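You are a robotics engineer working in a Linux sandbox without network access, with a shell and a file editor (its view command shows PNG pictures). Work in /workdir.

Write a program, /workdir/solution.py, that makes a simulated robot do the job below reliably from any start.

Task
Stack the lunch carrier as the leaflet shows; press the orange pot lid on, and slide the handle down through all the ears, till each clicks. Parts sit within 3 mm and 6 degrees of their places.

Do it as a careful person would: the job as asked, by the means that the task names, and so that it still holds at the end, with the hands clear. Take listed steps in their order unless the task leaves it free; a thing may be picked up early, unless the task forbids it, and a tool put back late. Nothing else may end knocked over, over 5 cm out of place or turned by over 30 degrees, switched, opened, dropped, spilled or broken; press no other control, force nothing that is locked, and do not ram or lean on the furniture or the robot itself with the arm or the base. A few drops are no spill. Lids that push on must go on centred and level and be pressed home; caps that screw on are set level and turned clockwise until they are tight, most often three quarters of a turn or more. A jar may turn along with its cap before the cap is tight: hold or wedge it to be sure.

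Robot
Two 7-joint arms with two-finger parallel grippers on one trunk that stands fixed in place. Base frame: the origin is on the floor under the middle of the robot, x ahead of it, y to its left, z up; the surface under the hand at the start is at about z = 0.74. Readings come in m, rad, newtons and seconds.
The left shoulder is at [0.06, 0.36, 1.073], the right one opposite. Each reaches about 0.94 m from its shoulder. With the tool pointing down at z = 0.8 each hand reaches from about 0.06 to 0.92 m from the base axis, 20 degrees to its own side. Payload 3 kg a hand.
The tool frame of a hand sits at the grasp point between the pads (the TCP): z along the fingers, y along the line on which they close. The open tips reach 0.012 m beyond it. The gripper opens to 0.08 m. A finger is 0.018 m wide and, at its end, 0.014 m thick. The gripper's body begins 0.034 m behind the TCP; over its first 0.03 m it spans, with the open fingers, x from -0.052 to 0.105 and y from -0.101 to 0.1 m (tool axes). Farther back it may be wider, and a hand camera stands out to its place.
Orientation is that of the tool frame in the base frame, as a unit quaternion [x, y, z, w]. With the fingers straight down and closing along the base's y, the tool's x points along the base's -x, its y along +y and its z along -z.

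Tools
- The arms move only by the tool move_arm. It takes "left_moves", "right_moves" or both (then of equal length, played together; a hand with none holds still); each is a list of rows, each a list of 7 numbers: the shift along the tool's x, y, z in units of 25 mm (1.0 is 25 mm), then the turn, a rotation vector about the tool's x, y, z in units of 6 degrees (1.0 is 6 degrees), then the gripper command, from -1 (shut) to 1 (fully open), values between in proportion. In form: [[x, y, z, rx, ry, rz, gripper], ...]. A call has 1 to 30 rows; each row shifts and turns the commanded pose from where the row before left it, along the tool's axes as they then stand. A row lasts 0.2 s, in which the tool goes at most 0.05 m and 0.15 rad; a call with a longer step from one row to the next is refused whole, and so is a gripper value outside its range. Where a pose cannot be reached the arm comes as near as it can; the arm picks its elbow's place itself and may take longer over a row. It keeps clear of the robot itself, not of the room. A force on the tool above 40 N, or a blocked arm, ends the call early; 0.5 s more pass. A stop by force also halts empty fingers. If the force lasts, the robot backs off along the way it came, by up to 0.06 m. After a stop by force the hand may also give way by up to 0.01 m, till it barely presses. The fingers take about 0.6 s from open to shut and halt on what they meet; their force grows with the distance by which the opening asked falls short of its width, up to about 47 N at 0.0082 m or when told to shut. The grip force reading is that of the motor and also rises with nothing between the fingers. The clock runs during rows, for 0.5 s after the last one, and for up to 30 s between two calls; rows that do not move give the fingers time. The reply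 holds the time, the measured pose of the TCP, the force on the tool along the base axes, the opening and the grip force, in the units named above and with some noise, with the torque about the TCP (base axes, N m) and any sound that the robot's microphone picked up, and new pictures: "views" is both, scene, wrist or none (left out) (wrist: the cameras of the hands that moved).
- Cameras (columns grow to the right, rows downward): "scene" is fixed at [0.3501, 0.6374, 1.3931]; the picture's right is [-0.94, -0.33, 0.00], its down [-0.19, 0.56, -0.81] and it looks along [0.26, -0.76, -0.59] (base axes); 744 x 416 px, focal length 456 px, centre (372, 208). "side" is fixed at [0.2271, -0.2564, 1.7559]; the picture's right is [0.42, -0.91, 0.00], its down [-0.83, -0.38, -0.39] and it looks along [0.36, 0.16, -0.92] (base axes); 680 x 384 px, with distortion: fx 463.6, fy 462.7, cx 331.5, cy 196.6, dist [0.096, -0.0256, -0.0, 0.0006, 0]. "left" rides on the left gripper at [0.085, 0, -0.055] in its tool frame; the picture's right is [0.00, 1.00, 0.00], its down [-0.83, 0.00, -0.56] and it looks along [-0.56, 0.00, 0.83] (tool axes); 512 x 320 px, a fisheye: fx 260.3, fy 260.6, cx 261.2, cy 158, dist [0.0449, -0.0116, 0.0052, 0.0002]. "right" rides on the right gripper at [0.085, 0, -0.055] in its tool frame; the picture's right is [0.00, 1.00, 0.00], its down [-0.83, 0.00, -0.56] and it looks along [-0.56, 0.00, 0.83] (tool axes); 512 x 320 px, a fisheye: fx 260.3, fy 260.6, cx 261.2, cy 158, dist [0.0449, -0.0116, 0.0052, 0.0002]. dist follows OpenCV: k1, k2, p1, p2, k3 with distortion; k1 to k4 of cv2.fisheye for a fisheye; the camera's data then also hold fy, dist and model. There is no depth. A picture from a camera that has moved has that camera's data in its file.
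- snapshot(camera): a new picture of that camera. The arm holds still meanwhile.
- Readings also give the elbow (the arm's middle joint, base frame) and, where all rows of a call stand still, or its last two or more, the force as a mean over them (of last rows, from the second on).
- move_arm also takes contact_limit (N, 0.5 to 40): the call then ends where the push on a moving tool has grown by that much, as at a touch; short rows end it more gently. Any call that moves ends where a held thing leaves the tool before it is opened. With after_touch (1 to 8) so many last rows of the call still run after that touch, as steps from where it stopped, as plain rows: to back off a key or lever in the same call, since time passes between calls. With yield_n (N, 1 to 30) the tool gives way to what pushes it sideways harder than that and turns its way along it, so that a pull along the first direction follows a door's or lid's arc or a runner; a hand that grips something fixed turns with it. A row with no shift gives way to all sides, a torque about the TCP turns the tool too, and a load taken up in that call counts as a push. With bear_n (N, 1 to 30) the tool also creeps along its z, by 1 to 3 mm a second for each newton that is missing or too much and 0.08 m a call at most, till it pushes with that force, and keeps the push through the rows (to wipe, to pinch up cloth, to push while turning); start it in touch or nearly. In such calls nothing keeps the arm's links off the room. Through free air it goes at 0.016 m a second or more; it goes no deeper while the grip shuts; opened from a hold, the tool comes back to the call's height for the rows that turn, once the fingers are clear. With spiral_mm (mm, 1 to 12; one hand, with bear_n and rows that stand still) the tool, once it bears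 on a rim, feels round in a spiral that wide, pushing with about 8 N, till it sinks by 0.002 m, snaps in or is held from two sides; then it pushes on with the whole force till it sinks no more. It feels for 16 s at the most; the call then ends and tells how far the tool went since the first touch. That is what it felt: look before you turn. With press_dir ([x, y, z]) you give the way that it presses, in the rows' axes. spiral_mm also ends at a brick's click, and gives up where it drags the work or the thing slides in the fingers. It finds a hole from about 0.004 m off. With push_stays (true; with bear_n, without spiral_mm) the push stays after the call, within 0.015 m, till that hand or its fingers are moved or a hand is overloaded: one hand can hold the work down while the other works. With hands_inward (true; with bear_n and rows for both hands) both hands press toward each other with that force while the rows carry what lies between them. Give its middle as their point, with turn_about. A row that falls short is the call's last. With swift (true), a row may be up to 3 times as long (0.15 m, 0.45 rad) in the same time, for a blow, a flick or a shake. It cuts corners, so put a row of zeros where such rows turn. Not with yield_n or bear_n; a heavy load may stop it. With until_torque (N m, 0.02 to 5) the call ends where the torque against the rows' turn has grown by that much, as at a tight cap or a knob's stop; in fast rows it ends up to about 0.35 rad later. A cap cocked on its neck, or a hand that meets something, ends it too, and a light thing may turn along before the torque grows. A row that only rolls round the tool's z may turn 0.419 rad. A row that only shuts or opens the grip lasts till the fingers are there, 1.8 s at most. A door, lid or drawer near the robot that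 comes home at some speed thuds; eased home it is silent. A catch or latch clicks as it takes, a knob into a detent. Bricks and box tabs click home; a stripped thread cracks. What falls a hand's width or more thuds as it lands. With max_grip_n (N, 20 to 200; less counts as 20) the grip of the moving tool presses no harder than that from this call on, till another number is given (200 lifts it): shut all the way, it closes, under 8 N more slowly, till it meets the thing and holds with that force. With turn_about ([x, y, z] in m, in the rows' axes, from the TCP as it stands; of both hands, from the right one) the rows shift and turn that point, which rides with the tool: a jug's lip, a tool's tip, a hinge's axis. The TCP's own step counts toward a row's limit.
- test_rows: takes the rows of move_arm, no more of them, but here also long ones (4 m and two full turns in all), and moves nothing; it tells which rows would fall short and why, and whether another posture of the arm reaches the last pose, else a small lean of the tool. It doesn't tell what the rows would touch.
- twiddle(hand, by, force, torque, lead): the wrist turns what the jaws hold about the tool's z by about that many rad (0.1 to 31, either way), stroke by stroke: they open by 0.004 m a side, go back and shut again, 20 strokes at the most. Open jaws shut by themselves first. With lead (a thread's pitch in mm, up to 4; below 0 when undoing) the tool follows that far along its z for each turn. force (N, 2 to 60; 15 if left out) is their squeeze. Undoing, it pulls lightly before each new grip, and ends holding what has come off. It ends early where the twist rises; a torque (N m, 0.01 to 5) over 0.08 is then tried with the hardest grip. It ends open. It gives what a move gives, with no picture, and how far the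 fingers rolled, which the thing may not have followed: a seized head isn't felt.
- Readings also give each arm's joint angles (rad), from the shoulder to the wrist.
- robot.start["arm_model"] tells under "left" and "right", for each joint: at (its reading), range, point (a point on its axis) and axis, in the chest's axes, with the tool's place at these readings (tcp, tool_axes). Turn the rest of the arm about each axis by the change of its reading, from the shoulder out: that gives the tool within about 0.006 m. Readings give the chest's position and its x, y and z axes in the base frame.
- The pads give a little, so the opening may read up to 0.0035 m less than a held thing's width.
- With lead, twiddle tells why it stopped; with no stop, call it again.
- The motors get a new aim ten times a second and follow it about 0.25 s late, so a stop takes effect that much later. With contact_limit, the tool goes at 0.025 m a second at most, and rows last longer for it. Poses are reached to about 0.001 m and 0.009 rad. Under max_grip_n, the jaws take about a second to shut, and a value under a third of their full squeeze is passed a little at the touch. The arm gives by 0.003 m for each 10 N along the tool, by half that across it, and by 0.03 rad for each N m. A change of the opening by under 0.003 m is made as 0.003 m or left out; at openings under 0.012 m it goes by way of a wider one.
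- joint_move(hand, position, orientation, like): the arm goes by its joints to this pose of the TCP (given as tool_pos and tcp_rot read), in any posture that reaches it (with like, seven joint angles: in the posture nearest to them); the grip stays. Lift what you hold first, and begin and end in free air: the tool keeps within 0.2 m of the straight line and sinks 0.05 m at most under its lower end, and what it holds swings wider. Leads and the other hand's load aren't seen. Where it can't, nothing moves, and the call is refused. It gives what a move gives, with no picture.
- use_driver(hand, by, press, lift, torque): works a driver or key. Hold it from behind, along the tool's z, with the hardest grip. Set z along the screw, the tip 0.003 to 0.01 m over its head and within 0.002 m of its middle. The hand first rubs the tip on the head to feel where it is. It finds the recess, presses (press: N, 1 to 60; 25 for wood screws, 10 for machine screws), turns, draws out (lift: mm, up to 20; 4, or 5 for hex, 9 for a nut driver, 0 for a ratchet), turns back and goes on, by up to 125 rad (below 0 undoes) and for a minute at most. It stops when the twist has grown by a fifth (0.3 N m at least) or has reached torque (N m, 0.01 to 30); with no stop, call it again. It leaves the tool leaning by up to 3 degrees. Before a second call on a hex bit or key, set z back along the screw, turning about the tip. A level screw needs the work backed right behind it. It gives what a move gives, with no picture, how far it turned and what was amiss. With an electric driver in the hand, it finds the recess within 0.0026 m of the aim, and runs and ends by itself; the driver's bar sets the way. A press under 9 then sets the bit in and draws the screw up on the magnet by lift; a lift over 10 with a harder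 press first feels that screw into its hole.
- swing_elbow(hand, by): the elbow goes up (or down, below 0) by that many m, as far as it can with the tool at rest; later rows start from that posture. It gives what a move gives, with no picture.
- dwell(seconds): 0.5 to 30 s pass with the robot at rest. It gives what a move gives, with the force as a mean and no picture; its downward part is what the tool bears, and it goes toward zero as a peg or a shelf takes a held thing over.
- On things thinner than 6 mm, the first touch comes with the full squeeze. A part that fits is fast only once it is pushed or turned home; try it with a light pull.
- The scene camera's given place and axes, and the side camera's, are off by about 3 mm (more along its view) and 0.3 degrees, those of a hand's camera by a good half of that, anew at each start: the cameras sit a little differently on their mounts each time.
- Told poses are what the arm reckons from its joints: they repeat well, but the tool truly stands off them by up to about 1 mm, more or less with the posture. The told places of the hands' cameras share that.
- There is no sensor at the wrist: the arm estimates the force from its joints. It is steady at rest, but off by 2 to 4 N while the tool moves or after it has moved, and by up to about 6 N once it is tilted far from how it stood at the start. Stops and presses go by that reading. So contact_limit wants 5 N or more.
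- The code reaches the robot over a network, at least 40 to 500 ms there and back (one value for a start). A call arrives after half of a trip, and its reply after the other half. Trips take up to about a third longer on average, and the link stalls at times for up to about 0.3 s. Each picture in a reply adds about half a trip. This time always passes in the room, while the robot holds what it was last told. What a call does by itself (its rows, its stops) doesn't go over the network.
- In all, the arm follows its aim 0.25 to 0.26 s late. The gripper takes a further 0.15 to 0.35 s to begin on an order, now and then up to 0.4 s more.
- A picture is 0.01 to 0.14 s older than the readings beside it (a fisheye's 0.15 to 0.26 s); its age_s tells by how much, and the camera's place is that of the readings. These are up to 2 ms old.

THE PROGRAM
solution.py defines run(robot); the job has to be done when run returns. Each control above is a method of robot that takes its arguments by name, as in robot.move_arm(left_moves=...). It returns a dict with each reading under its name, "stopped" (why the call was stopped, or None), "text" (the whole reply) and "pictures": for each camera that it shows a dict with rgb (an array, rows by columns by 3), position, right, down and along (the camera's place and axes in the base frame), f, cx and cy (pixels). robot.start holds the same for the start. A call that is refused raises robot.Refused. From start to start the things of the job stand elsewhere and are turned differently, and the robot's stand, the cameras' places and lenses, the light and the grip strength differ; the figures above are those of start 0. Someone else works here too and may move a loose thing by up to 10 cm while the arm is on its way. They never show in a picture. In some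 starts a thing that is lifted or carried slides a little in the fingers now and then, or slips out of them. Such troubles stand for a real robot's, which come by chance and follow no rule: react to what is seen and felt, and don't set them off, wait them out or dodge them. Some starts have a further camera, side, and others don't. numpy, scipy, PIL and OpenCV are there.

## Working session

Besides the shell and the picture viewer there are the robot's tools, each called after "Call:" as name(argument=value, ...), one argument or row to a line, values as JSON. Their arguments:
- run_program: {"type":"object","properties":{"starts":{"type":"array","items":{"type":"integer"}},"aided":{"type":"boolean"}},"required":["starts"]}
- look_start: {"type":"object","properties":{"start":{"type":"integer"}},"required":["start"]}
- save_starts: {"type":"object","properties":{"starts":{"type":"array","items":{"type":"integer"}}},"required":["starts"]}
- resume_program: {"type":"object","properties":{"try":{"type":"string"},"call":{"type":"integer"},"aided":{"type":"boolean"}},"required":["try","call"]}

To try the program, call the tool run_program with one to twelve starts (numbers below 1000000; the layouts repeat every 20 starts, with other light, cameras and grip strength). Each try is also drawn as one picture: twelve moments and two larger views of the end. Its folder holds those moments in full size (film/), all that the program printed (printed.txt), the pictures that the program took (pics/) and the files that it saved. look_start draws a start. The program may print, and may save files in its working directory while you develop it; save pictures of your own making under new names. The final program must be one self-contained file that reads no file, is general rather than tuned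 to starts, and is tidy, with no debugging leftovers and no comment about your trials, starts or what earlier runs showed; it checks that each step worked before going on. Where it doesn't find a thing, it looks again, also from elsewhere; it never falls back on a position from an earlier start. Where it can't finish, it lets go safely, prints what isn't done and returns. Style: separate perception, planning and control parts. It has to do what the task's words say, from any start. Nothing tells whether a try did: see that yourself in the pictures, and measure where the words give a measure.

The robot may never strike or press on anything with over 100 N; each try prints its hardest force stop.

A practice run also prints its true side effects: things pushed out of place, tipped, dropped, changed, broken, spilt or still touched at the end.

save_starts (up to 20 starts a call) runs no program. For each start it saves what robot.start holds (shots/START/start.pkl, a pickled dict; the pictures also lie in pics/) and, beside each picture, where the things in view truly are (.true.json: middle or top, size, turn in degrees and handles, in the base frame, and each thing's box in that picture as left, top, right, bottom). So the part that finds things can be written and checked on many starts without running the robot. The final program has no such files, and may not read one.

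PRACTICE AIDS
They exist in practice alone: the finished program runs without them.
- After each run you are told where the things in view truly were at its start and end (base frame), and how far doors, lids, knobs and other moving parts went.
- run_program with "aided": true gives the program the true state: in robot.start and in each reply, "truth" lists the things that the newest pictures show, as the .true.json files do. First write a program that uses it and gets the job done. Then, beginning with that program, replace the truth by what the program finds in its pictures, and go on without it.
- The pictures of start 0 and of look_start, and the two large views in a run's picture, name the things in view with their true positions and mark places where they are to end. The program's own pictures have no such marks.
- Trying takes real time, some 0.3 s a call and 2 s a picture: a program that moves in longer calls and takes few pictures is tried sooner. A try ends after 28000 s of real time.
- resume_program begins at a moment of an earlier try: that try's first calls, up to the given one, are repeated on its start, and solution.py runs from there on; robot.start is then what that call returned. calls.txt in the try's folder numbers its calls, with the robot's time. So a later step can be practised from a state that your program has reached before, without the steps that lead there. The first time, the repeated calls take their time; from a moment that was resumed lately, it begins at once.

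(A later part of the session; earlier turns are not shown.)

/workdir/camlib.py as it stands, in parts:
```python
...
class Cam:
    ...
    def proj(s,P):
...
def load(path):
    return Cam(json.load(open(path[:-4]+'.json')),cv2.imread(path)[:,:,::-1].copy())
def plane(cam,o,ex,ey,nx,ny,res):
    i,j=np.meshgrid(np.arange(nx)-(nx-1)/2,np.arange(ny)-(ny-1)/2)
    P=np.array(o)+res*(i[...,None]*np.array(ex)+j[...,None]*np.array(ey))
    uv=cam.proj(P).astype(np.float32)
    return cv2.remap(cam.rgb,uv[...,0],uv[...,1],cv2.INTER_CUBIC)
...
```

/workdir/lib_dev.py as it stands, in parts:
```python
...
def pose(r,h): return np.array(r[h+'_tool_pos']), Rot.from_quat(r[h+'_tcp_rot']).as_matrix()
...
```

View /workdir/tmp/a.png

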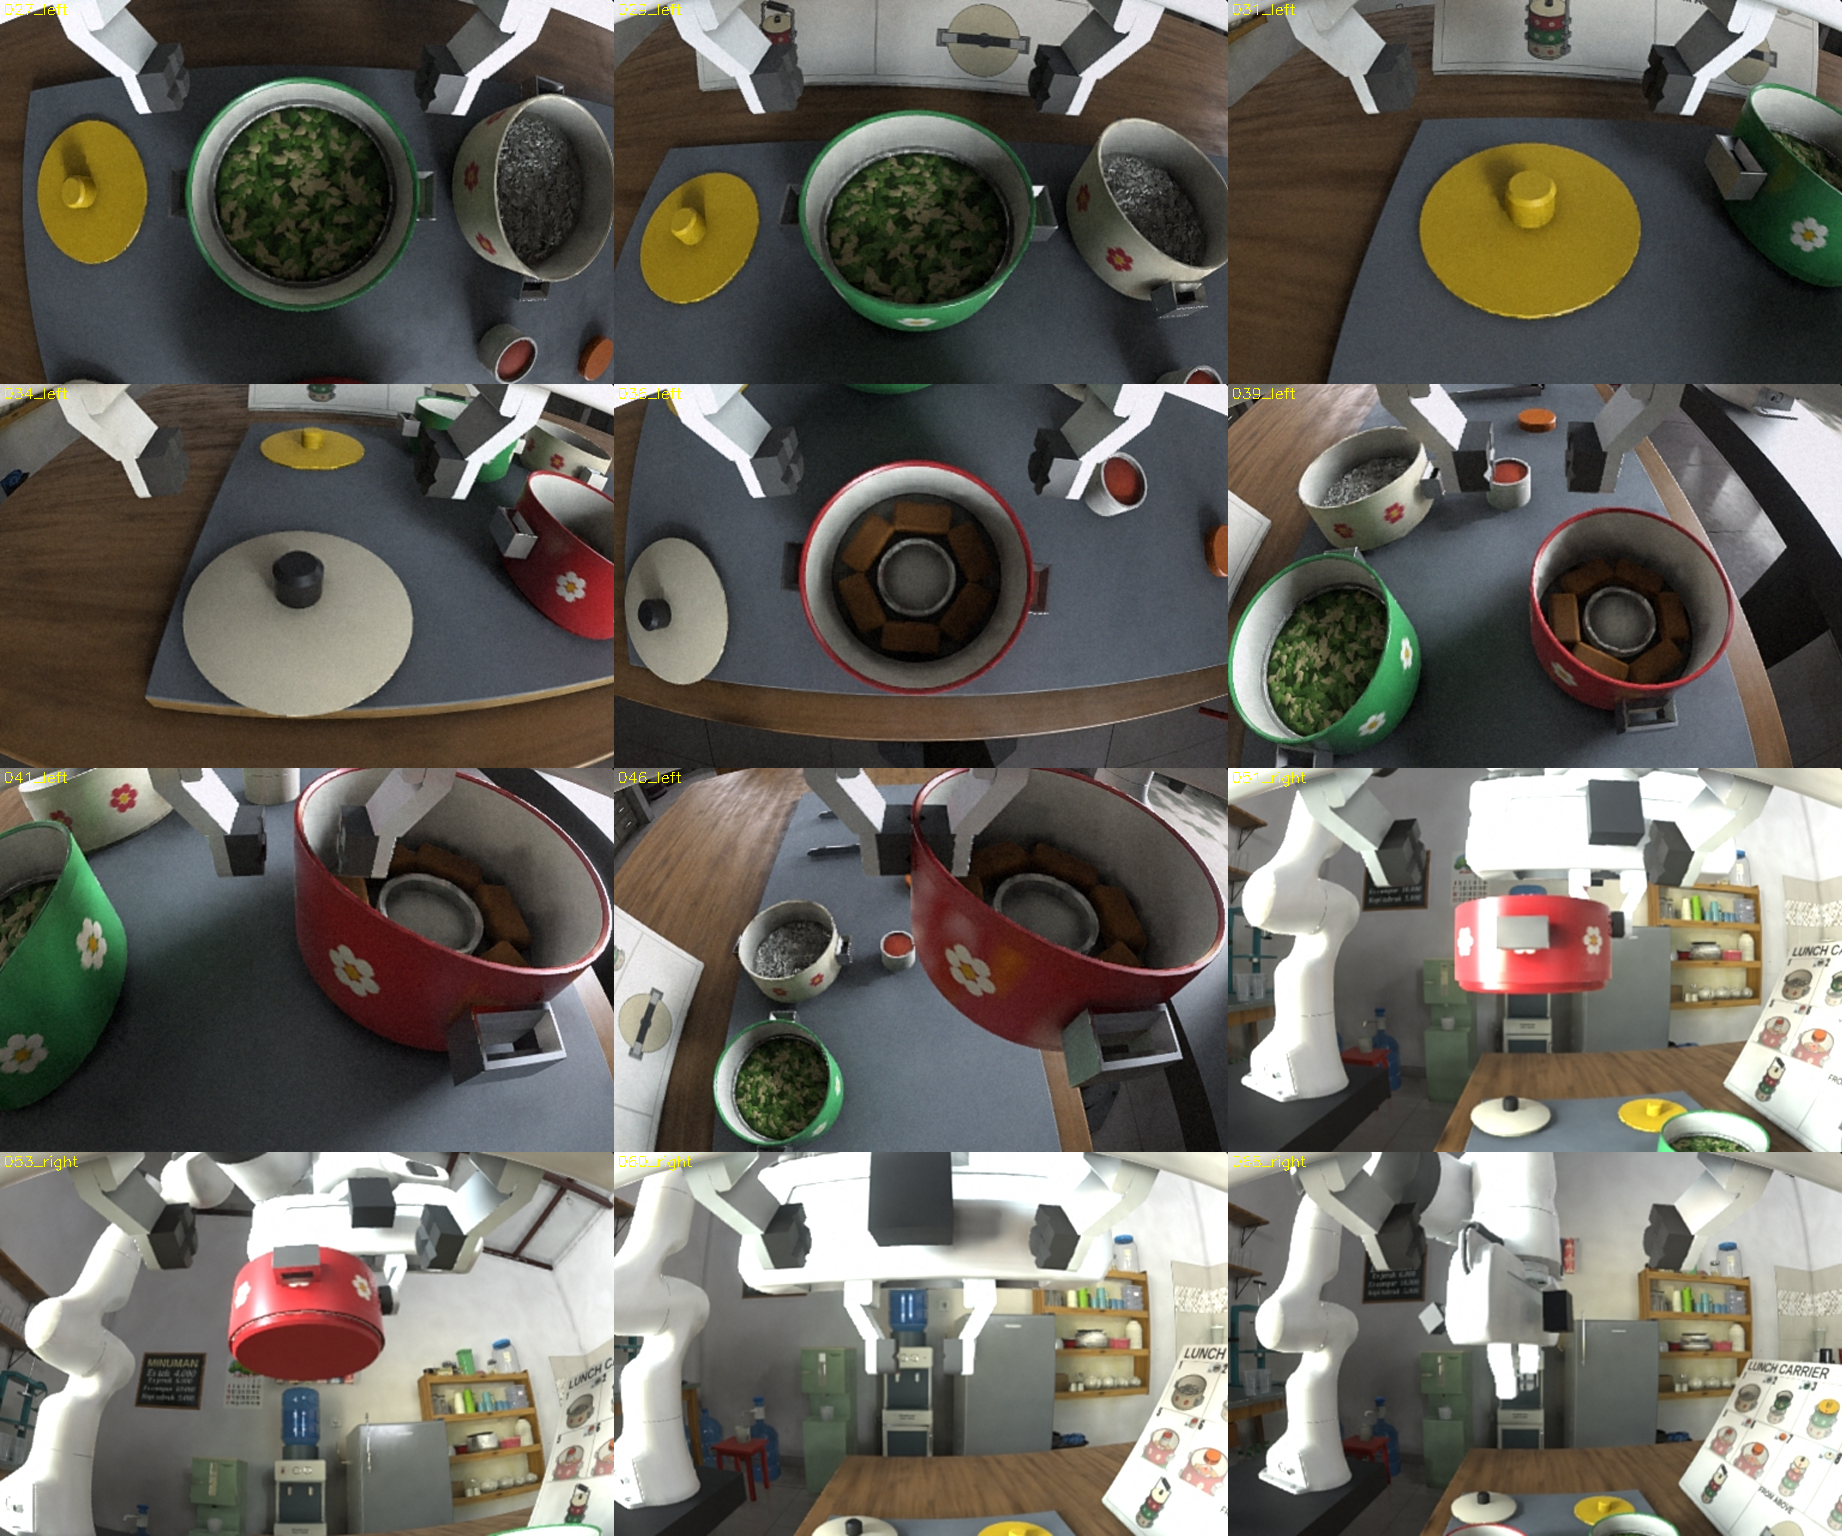

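```bash
cd /workdir
cat > t2.py <<'E'
from camlib import *
from scipy.optimize import least_squares
from scipy.spatial.transform import Rotation as Rot
from scipy.ndimage import map_coordinates
import copy
P='runs/004_start1/pics/'
def corr(c,x):
    d=copy.copy(c); d.p=c.p+c.R@x[:3]; d.R=c.R@Rot.from_rotvec(x[3:6]).as_matrix(); return d
def circ(c,r,a): return np.array(c)+r*np.stack([np.cos(a),np.sin(a),0*a],-1)
def edges(cam,c,r,sign,rng):
    a=np.linspace(0,2*np.pi,120,endpoint=False); uv=cam.proj(circ(c,r,a)); t=cam.proj(circ(c,r,a+1e-3))-uv; t/=np.linalg.norm(t,axis=1)[:,None]
    n=np.stack([t[:,1],-t[:,0]],1); o=cam.proj(circ(c,r+1e-3,a))-uv; n*=np.sign((n*o).sum(1))[:,None]
    s=np.arange(-rng,rng+.01,.25); q=uv[:,None]+s[None,:,None]*n[:,None]
    im=cv2.GaussianBlur(cam.rgb.astype(np.float32),(0,0),0.8)
    f=im@np.array(sign,np.float32)
    v=map_coordinates(f,[q[...,1],q[...,0]],order=3); g=np.gradient(v,axis=1)
    k=g.argmax(1); ok=(k>0)&(k<len(s)-1)&(g.max(1)>2.0)&(uv[:,0]>5)&(uv[:,0]<506)&(uv[:,1]>5)&(uv[:,1]<314)
    return a[ok],(uv+s[k][:,None]*n)[ok],n[ok]
obs=[(36,0),(39,0),(41,0),(27,1),(29,1),(39,1),(31,1),(34,0)]
cams={k:load(P+f'{k:03d}_left.png') for k,_ in obs}
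x=np.r_[np.zeros(6),0.468,0.104,0.646,0.122,0.806,0.0525]
for rng in (9,6,3,2,2):
    E=[edges(corr(cams[k],x),[*x[6+2*j:8+2*j],x[10]],x[11],[[1,-1,0],[-.5,1,-.5]][j],rng) for k,j in obs]
    def res(x):
        return np.concatenate([((corr(cams[k],x).proj(circ([*x[6+2*j:8+2*j],x[10]],x[11],a))-q)*n).sum(1) for (k,j),(a,q,n) in zip(obs,E)]+[x[:3]/0.002*0.3,x[3:6]/0.004*0.3])
    r=least_squares(res,x,loss='cauchy',f_scale=0.5,x_scale=1e-3); x=r.x
    print(np.round(x*1000,2),np.median(abs(r.fun)),[len(e[0]) for e in E])
np.save('tmp/cal004_left.npy',x)
E
python3 t2.py
```

```text
[ 3.2000e-01 -1.6700e+00  3.2800e+00 -7.9700e+00  1.2500e+00 -3.3500e+00
  4.6774e+02  1.0254e+02  6.4616e+02  1.2080e+02  8.0311e+02  5.2880e+01] 0.24768337764001158 [120, 120, 99, 56, 89, 101, 34, 66]
[ 3.4000e-01 -1.6300e+00  3.3300e+00 -7.9000e+00  1.0000e+00 -3.0900e+00
  4.6773e+02  1.0250e+02  6.4614e+02  1.2076e+02  8.0308e+02  5.2900e+01] 0.2556845997505817 [120, 120, 99, 54, 93, 100, 32, 64]
[ 3.7000e-01 -1.6600e+00  3.2900e+00 -7.8200e+00  9.8000e-01 -3.2100e+00
  4.6770e+02  1.0253e+02  6.4615e+02  1.2080e+02  8.0305e+02  5.2900e+01] 0.25037290483948627 [118, 120, 98, 54, 91, 100, 32, 52]
[ 4.4000e-01 -1.6600e+00  3.1500e+00 -7.9800e+00  6.4000e-01 -3.0900e+00
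  4.6771e+02  1.0257e+02  6.4618e+02  1.2081e+02  8.0315e+02  5.2920e+01] 0.2453449305414948 [120, 120, 97, 54, 86, 97, 31, 31]
[ 4.6000e-01 -1.6500e+00  3.1000e+00 -7.9900e+00  5.5000e-01 -3.0100e+00
  4.6772e+02  1.0258e+02  6.4620e+02  1.2081e+02  8.0318e+02  5.2920e+01] 0.24696654918416258 [120, 120, 97, 54, 84, 97, 31, 30]
```

```bash
cd /workdir; sed -i 's|+\[x\[:3\]/0.002\*0.3,|+[(x[10:11]-0.806)*1e5,x[:3]/0.002*0.3,|' t2.py; cat >> t2.py <<'E'
def grid(im,res,step=0.005):
    im=im.copy();h,w=im.shape[:2]
    for k in range(-40,41):
        x=int(round((w-1)/2+k*step/res));y=int(round((h-1)/2+k*step/res))
        L=10 if k%2==0 else 5
        cv2.line(im,(x,0),(x,L),(255,255,0));cv2.line(im,(x,h-1),(x,h-1-L),(255,255,0));cv2.line(im,(0,y),(L,y),(255,255,0));cv2.line(im,(w-1,y),(w-1-L,y),(255,255,0))
    return im
yaw=np.radians(-95+180); er=np.array([np.cos(yaw),np.sin(yaw),0]); et=np.array([-np.sin(yaw),np.cos(yaw),0])
rows=[]
for z in (0.797,0.794,0.791):
    row=[]
    for k,sg in ((41,1),(39,1),(36,1),(36,-1),(34,1)):
        c=corr(cams[k],x); im=plane(c,np.array([x[6],x[7],z])+sg*er*0.0625,-et*sg,-er*sg,320,240,0.000125)
        im=(255*(im/255.)**0.6).astype(np.uint8); row.append(grid(im,0.000125))
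    rows.append(np.hstack(row))
row=[]
for k in (41,39,34):
    c=corr(cams[k],x); im=plane(c,np.array([x[6],x[7],0.786])+er*0.0705,-et,[0,0,-1],320,240,0.000125); row.append(grid((255*(im/255.)**0.6).astype(np.uint8),0.000125))
rows.append(np.hstack(row+[0*row[0]]*2))
cv2.imwrite('tmp/a.png',np.vstack(rows)[:,:,::-1])
E
python3 t2.py | tail -1
```

```text
  4.6878e+02  1.0315e+02  6.4627e+02  1.2150e+02  8.0600e+02  5.2730e+01] 0.28453181751018997 [119, 120, 97, 47, 74, 98, 31, 33]
```

View /workdir/tmp/a.png

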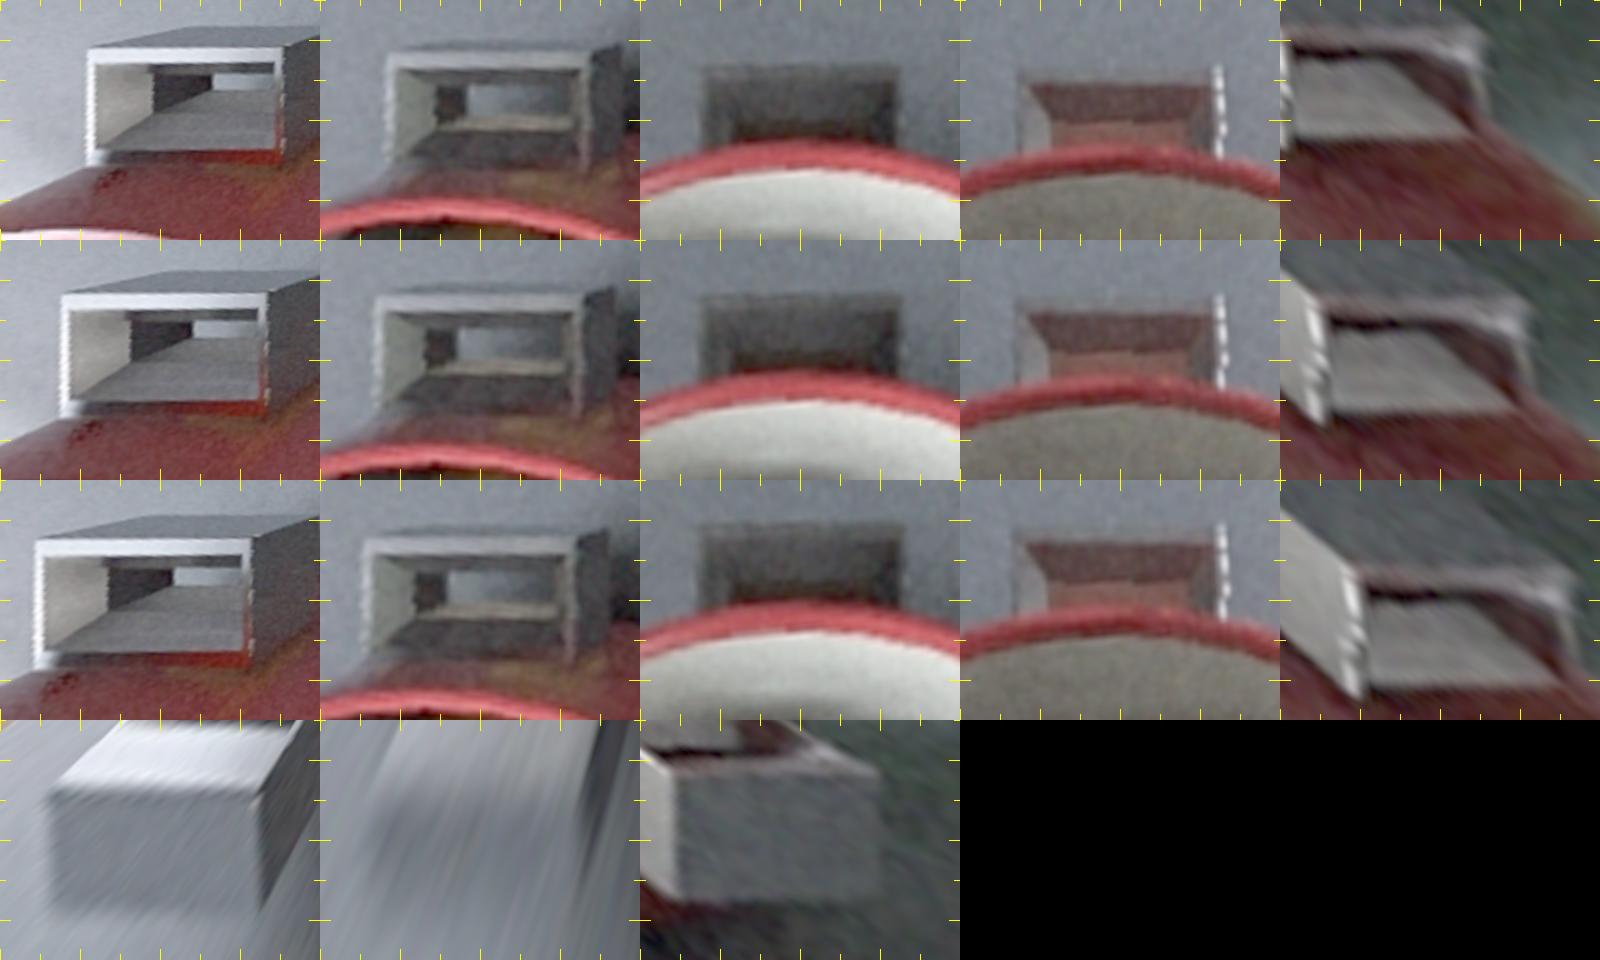

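```bash
cd /workdir; cat >> t2.py <<'E'
def G(im,res): return grid((255*(im/255.)**0.7).astype(np.uint8),res)
def L(k,s='left'): 
    c=load(P+f'{k:03d}_{s}.png'); return corr(c,x) if s=='left' else c
r1=[G(plane(L(18,'right'),[0.48,-0.308,0.766],[0,-1,0],[-1,0,0],800,300,0.0002),0.0002),
    G(plane(L(20,'right'),[0.4685,-0.308,0.76],[0,-1,0],[0,0,-1],800,300,0.0002),0.0002)]
r2=[G(plane(L(13,'right'),[0.64,-0.247,0.76],[1,0,0],[0,0,-1],400,300,0.0002),0.0002),
    G(plane(L(23,'right'),[0.492,-0.159,0.763],[0,-1,0],[-1,0,0],400,300,0.0002),0.0002),
    G(plane(L(31),[0.647,0.277,0.771],[0,-1,0],[-1,0,0],400,300,0.0002),0.0002),
    G(plane(L(34),[0.442,0.287,0.785],[0,-1,0],[-1,0,0],400,300,0.0002),0.0002)]
r3=[G(plane(L(36),[x[6],x[7],0.766],[0,-1,0],[-1,0,0],400,400,0.0002),0.0002),
    G(plane(L(41),[x[6],x[7],0.766],[0,-1,0],[-1,0,0],400,400,0.0002),0.0002),
    G(plane(L(27),[x[8],x[9],0.782],[0,-1,0],[-1,0,0],400,400,0.0003),0.0003),
    G(plane(L(29),[x[8],x[9],0.782],[0,-1,0],[-1,0,0],400,400,0.0003),0.0003)]
r4=[G(plane(L(51,'right'),[0.47,0.104,0.975],[1,0,0],[0,0,-1],800,450,0.0002),0.0002),G(plane(L(60,'right'),[0.5214,0.1,1.02],[1,0,0],[0,0,-1],800,450,0.0002),0.0002)]
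cv2.imwrite('tmp/a.png',np.vstack([np.hstack(r) for r in (r1,r2,r3,r4)])[:,:,::-1])
E
python3 t2.py | tail -1
```

```text
  4.6878e+02  1.0315e+02  6.4627e+02  1.2150e+02  8.0600e+02  5.2730e+01] 0.28453181751018997 [119, 120, 97, 47, 74, 98, 31, 33]
```

View /workdir/tmp/a.png

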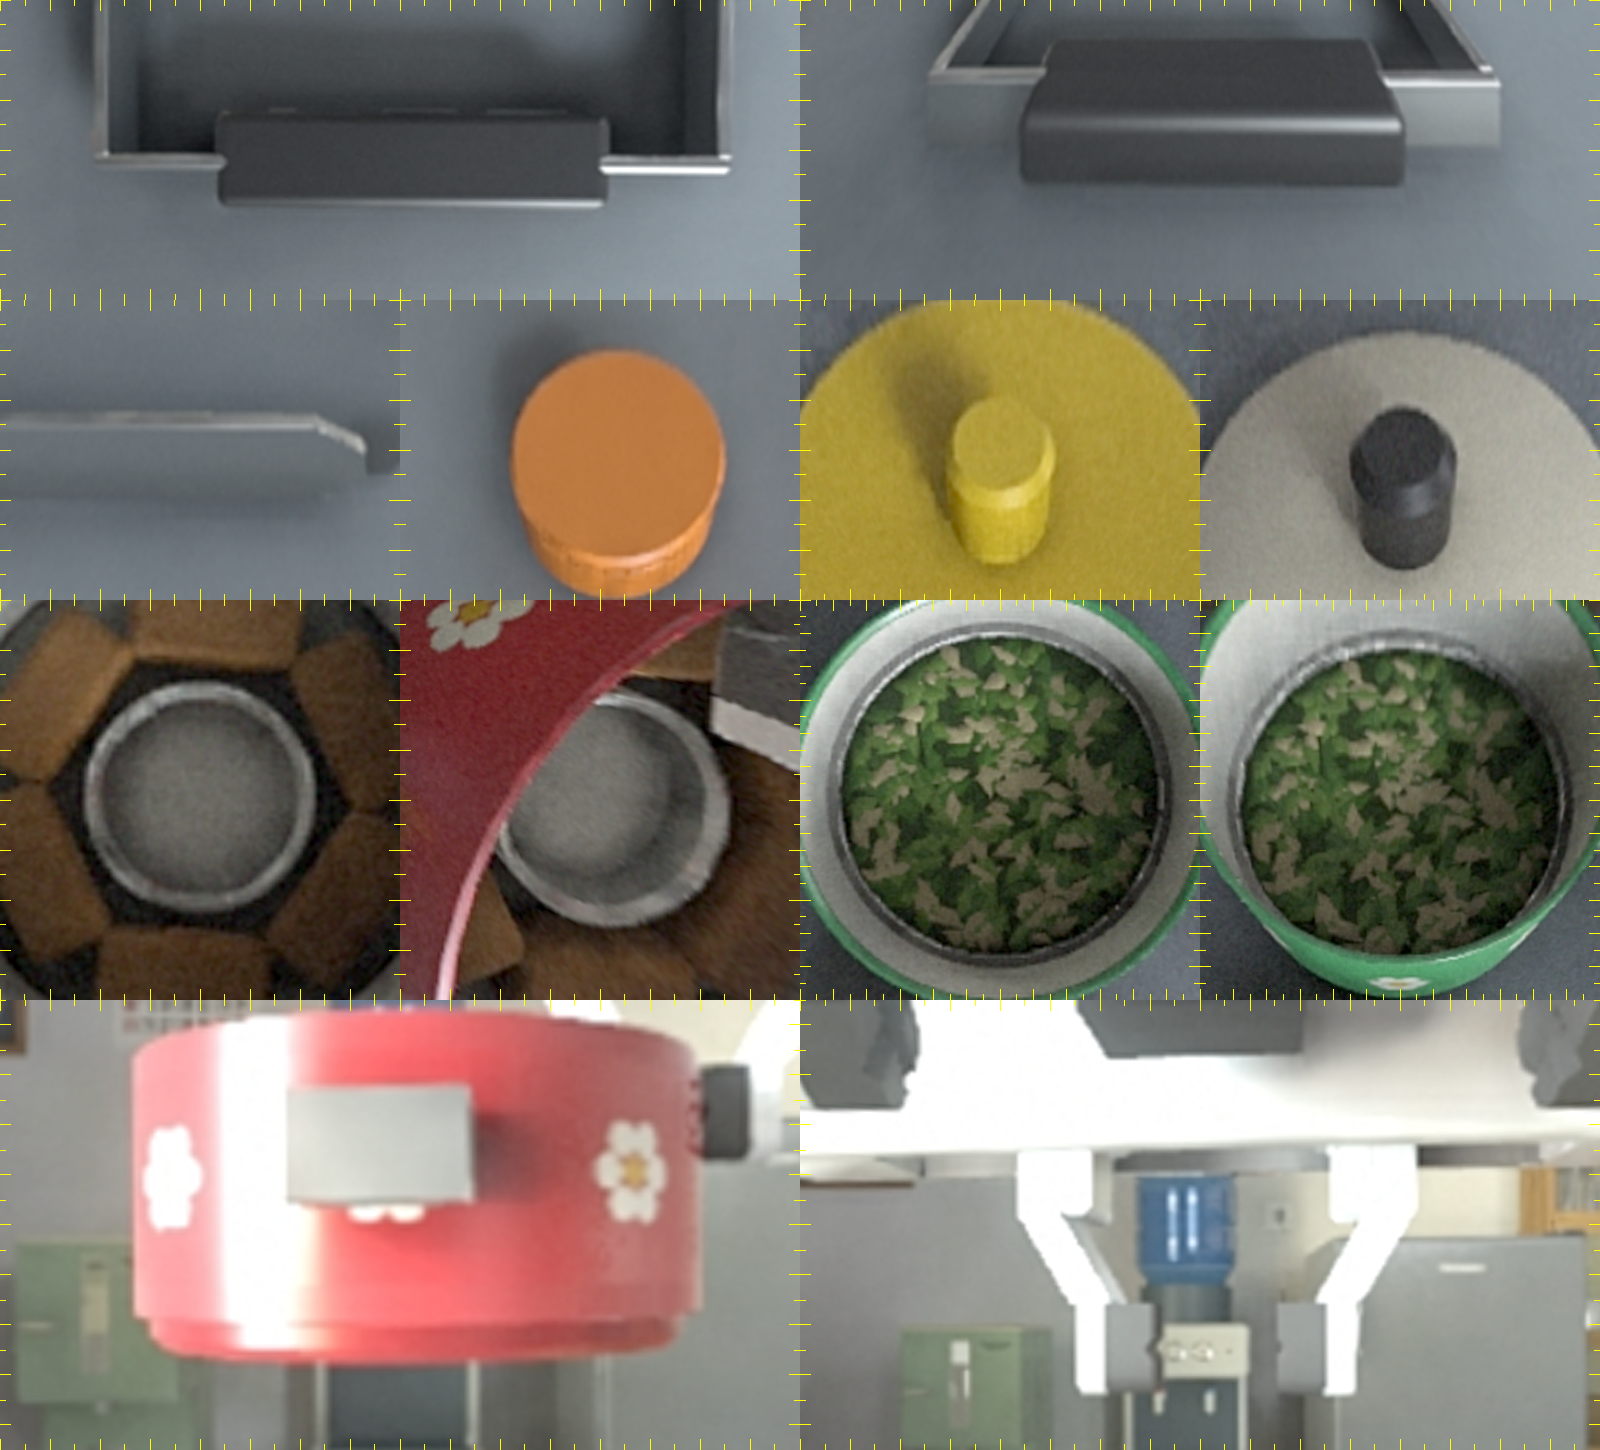

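```bash
cd /workdir
cat > kin.py <<'E'
import numpy as np,pickle
from scipy.spatial.transform import Rotation as Rot
def rodr(a,t):
    K=np.array([[0,-a[2],a[1]],[a[2],0,-a[0]],[-a[1],a[0],0]]); return np.eye(3)+np.sin(t)*K+(1-np.cos(t))*K@K
class Kin:
    def __init__(s,start,h):
        m=start['arm_model'][h]; s.at=np.array(m['at']); s.rng=np.array(m['range']); s.pt=np.array(m['point'])+start['chest position']
        s.ax=np.array(m['axis']); s.ax/=np.linalg.norm(s.ax,axis=1)[:,None]; s.tcp=np.array(m['tcp'])+start['chest position']; s.R0=np.array(m['tool_axes']).T
    def fk(s,q):
        R=np.eye(3);t=np.zeros(3);P=[];A=[]
        for i in range(7):
            P.append(R@s.pt[i]+t);A.append(R@s.ax[i]); Ri=rodr(s.ax[i],q[i]-s.at[i]); t=t+R@(s.pt[i]-Ri@s.pt[i]); R=R@Ri
        return R@s.tcp+t,R@s.R0,np.array(P),np.array(A)
    def ik(s,p,R,q,it=60):
        q=np.array(q,float); mid=s.rng.mean(1); half=(s.rng[:,1]-s.rng[:,0])/2
        for _ in range(it):
            x,Q,P,A=s.fk(q); e=np.r_[p-x,0.3*Rot.from_matrix(R@Q.T).as_rotvec()]
            J=np.vstack([np.cross(A,x-P).T,0.3*A.T]); Ji=J.T@np.linalg.inv(J@J.T+1e-4*np.eye(6))
            g=-((q-mid)/half)**7*0.3
            d=Ji@e+(np.eye(7)-Ji@J)@g; d*=min(1,0.3/abs(d).max()); q=np.clip(q+d,s.rng[:,0],s.rng[:,1])
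        x,Q,P,A=s.fk(q)
        ok=np.linalg.norm(p-x)<0.002 and Rot.from_matrix(R@Q.T).magnitude()<0.01
        return q,ok,np.minimum(q-s.rng[:,0],s.rng[:,1]-q).min()
E
cat > t3.py <<'E'
from kin import *
s=pickle.load(open('shots/1/start.pkl','rb')); K=Kin(s,'right')
def down(y): return Rot.from_euler('z',y,degrees=True).as_matrix()@np.diag([-1.,1,-1])
for stack in [(0.55,-0.25),(0.55,-0.09),(0.66,-0.15),(0.77,-0.09)]:
  for camup in (0,1):
    for th in ((0,25) if not camup else (0,)):
      out=[]
      for gam in range(-60,151,15):
        best=-1
        for leg in (1,-1):
          g=np.radians(gam); u=np.array([-np.sin(g),np.cos(g),0])
          q=K.at.copy(); m=9
          # path: yaw first, then pitch
          y0=gam+(180 if camup and gam<30 else -180 if camup else 0)
          p=np.array([*stack,1.10])+leg*0.0625*u
          for a in np.linspace(0,1,4): q,ok,_=K.ik(p,down(y0*a),q,12)
          for a in np.linspace(0,1,5):
              R=Rot.from_rotvec(-u*np.radians(90-th)*a).as_matrix()@down(y0); q,ok,mm=K.ik(p,R,q,25)
          if not ok: continue
          q2,ok,m2=K.ik(p-[0,0,0.15],R,q,40)
          if ok: best=max(best,min(mm,m2))
        out.append(best)
      print(stack,'up' if camup else 'dn',th,' '.join('  - ' if b<0 else f'{b:4.2f}' for b in out))
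print(list(range(-60,151,15)))
E
time python3 t3.py
```

```text
(0.55, -0.25) dn 0 0.12 0.02 0.15   -    -    -  0.33 0.49 0.62 0.79 0.98 1.07 0.95 0.83 0.70
(0.55, -0.25) dn 25 0.38 0.26 0.17   -    -    -  0.50 0.56 0.66 0.79 0.95 1.11 1.17 1.08 0.95
(0.55, -0.25) up 0 0.92 0.73 0.58 0.46 0.24   -  0.36 0.47 0.62 0.79 0.98 1.07 0.98 0.84 0.68
(0.55, -0.09) dn 0 0.20 0.12 0.01 0.11   -    -    -  0.30 0.65 0.79 0.96 1.03 0.94 0.96 0.78
(0.55, -0.09) dn 25 0.35 0.37 0.44 0.28   -    -  0.00 0.47 0.74 0.83 0.96 1.12 1.09 1.07 1.02
(0.55, -0.09) up 0 0.96 1.08 0.93 0.76 0.53 0.21   -  0.33 0.54 0.77 0.95 1.06 0.94 1.03 0.82
(0.66, -0.15) dn 0 0.18 0.11   -    -    -    -  0.18 0.58 0.93 0.95 0.89 1.10 0.95 0.75 0.40
(0.66, -0.15) dn 25 0.35 0.38 0.13   -    -    -  0.34 0.80 1.05 1.12 1.00 1.05 1.17 1.00 0.80
(0.66, -0.15) up 0 1.01 1.01 0.95 0.67 0.35   -  0.12 0.44 0.69 0.90 0.92 1.11 0.96 0.76 0.41
(0.77, -0.09) dn 0 0.18 0.10 0.07   -  0.10   -    -  0.69 0.72 0.82 0.80 0.70 0.51   -    - 
(0.77, -0.09) dn 25 0.35 0.38 0.39 0.46 0.32 0.04 0.09 0.64 0.85 1.01 0.99 0.89 0.72   -    - 
(0.77, -0.09) up 0 0.86 1.01 0.90 0.59 0.23 0.07 0.14 0.27 0.76 0.80 0.95 0.81 0.56   -    - 
[-60, -45, -30, -15, 0, 15, 30, 45, 60, 75, 90, 105, 120, 135, 150]
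real	0m31.590s
user	0m31.688s
sys	0m0.052s
```

```bash
cd /workdir
cat lib_dev.py > solution.py; cat >> solution.py <<'E'
SH={'left':np.array([0.06,0.36]),'right':np.array([0.06,-0.36])}
PARK={'left':[0.38,0.5,1.08],'right':[0.38,-0.55,1.08]}
def run(robot):
    a=A(robot); T={t['name']:t for t in robot.start['truth']}
    import io,contextlib
    def go(*x,**k):
        with contextlib.redirect_stdout(io.StringIO()): r=a.go(*x,**k)
        if r['stopped'] and 'contact_limit' not in k: print('STOP',r['stopped'])
        for t in r.get('truth',[]): T[t['name']]=t
        return r
    def grip(h,g,**k):
        a.r=robot.move_arm(**{h+'_moves':[[0,0,0,0,0,0,g]]},**k); a.g[h]=g
    def rel(h,n,tag):
        p,R=pose(a.r,h); t=T[n]
        snd=[l for l in a.r['text'].split('\n') if 'sound' in l.lower() or 'heard' in l.lower()]
        print(f"  {tag} t={a.r['time']} rel",np.round(R.T@(np.array(t['centre'])-p)*1000),'yaw',t['yaw'],'tilt',t['tilt'],'z',t['centre'][2],'op',a.r[h+'_opening'],a.r[h+'_grasp_force'],'Fz',a.r[h+'_ft_force'][2],snd or '')
    for h in PARK: go(h,PARK[h],down(0))
    last=None
    for n in ['cream rice tin','green vegetable tin','yellow inner lid','red tempeh tin','sambal pot','orange pot lid','cream top lid','strap handle']:
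        c=np.array(T[n]['centre']); h='left' if c[1]>-0.02 else 'right'
        if last and last!=h: go(last,PARK[last],down(0))
        last=h
        for k in range(4):
            t=T[n]; c=np.array(t['centre']); top=t['foot_top_z'][1]; psi=0
            if n.endswith('tin'):
                psi=(t['yaw']+90)%180-90
                opts=[c+sg*0.054*down(psi)[:,1] for sg in(1,-1)]; g=min(opts,key=lambda o:np.linalg.norm(o[:2]-SH[h])); g[2]=top-0.007; op=0.024
            elif 'handle' in n:
                psi=t['yaw']+90; R=down(psi); g=c+R[:,0]*0.074+R[:,1]*0.0625; g[2]=0.7655; op=0.016
            else:
                g=c.copy(); g[2],op={'yellow inner lid':(top-0.001,0.04),'sambal pot':(top-0.001,0.054),'orange pot lid':(0.7655,0.06),'cream top lid':(top-0.003,0.04)}[n]
            R=down(psi)
            go(h,[*pose(a.r,h)[0][:2],0.93],pose(a.r,h)[1]); go(h,[*g[:2],0.93],R,g=op/0.04-1)
            go(h,g+[0,0,0.05],R,views='wrist')
            if np.linalg.norm(np.array(T[n]['centre'])-c)<0.003: break
            print(n,'MOVED',np.round(np.array(T[n]['centre'])-c,3),T[n]['yaw']-t['yaw'],a.r['time'])
        go(h,g,R,step=0.02); grip(h,-1); print(n,h)
        go(h,g+[0,0,0.03],R,step=0.015,views='wrist'); rel(h,n,'lift3')
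        go(h,g+[0,0,0.12],R,step=0.025); go(h,g+[-0.05,0.1 if h=='left' else -0.1,0.12],R,step=0.025,views='wrist'); rel(h,n,'carry')
        if n=='cream rice tin':
            R=down(psi+(60 if psi<0 else -60)); g=c+R@down(psi).T@(g-c)
        go(h,g+[0,0,0.12],R,step=0.025); go(h,g+[0,0,0.01],R,step=0.025,views='wrist'); rel(h,n,'back')
        if n=='cream rice tin':
            for i in range(4): a.go(h,g+[0,0,0.01],R)
        go(h,g+[0,0,-0.003],R,contact_limit=6); grip(h,op/0.04-1); go(h,g+[0,0,0.1],R)
    go(last,PARK[last],down(0))
E
```

```text
(no output)
```

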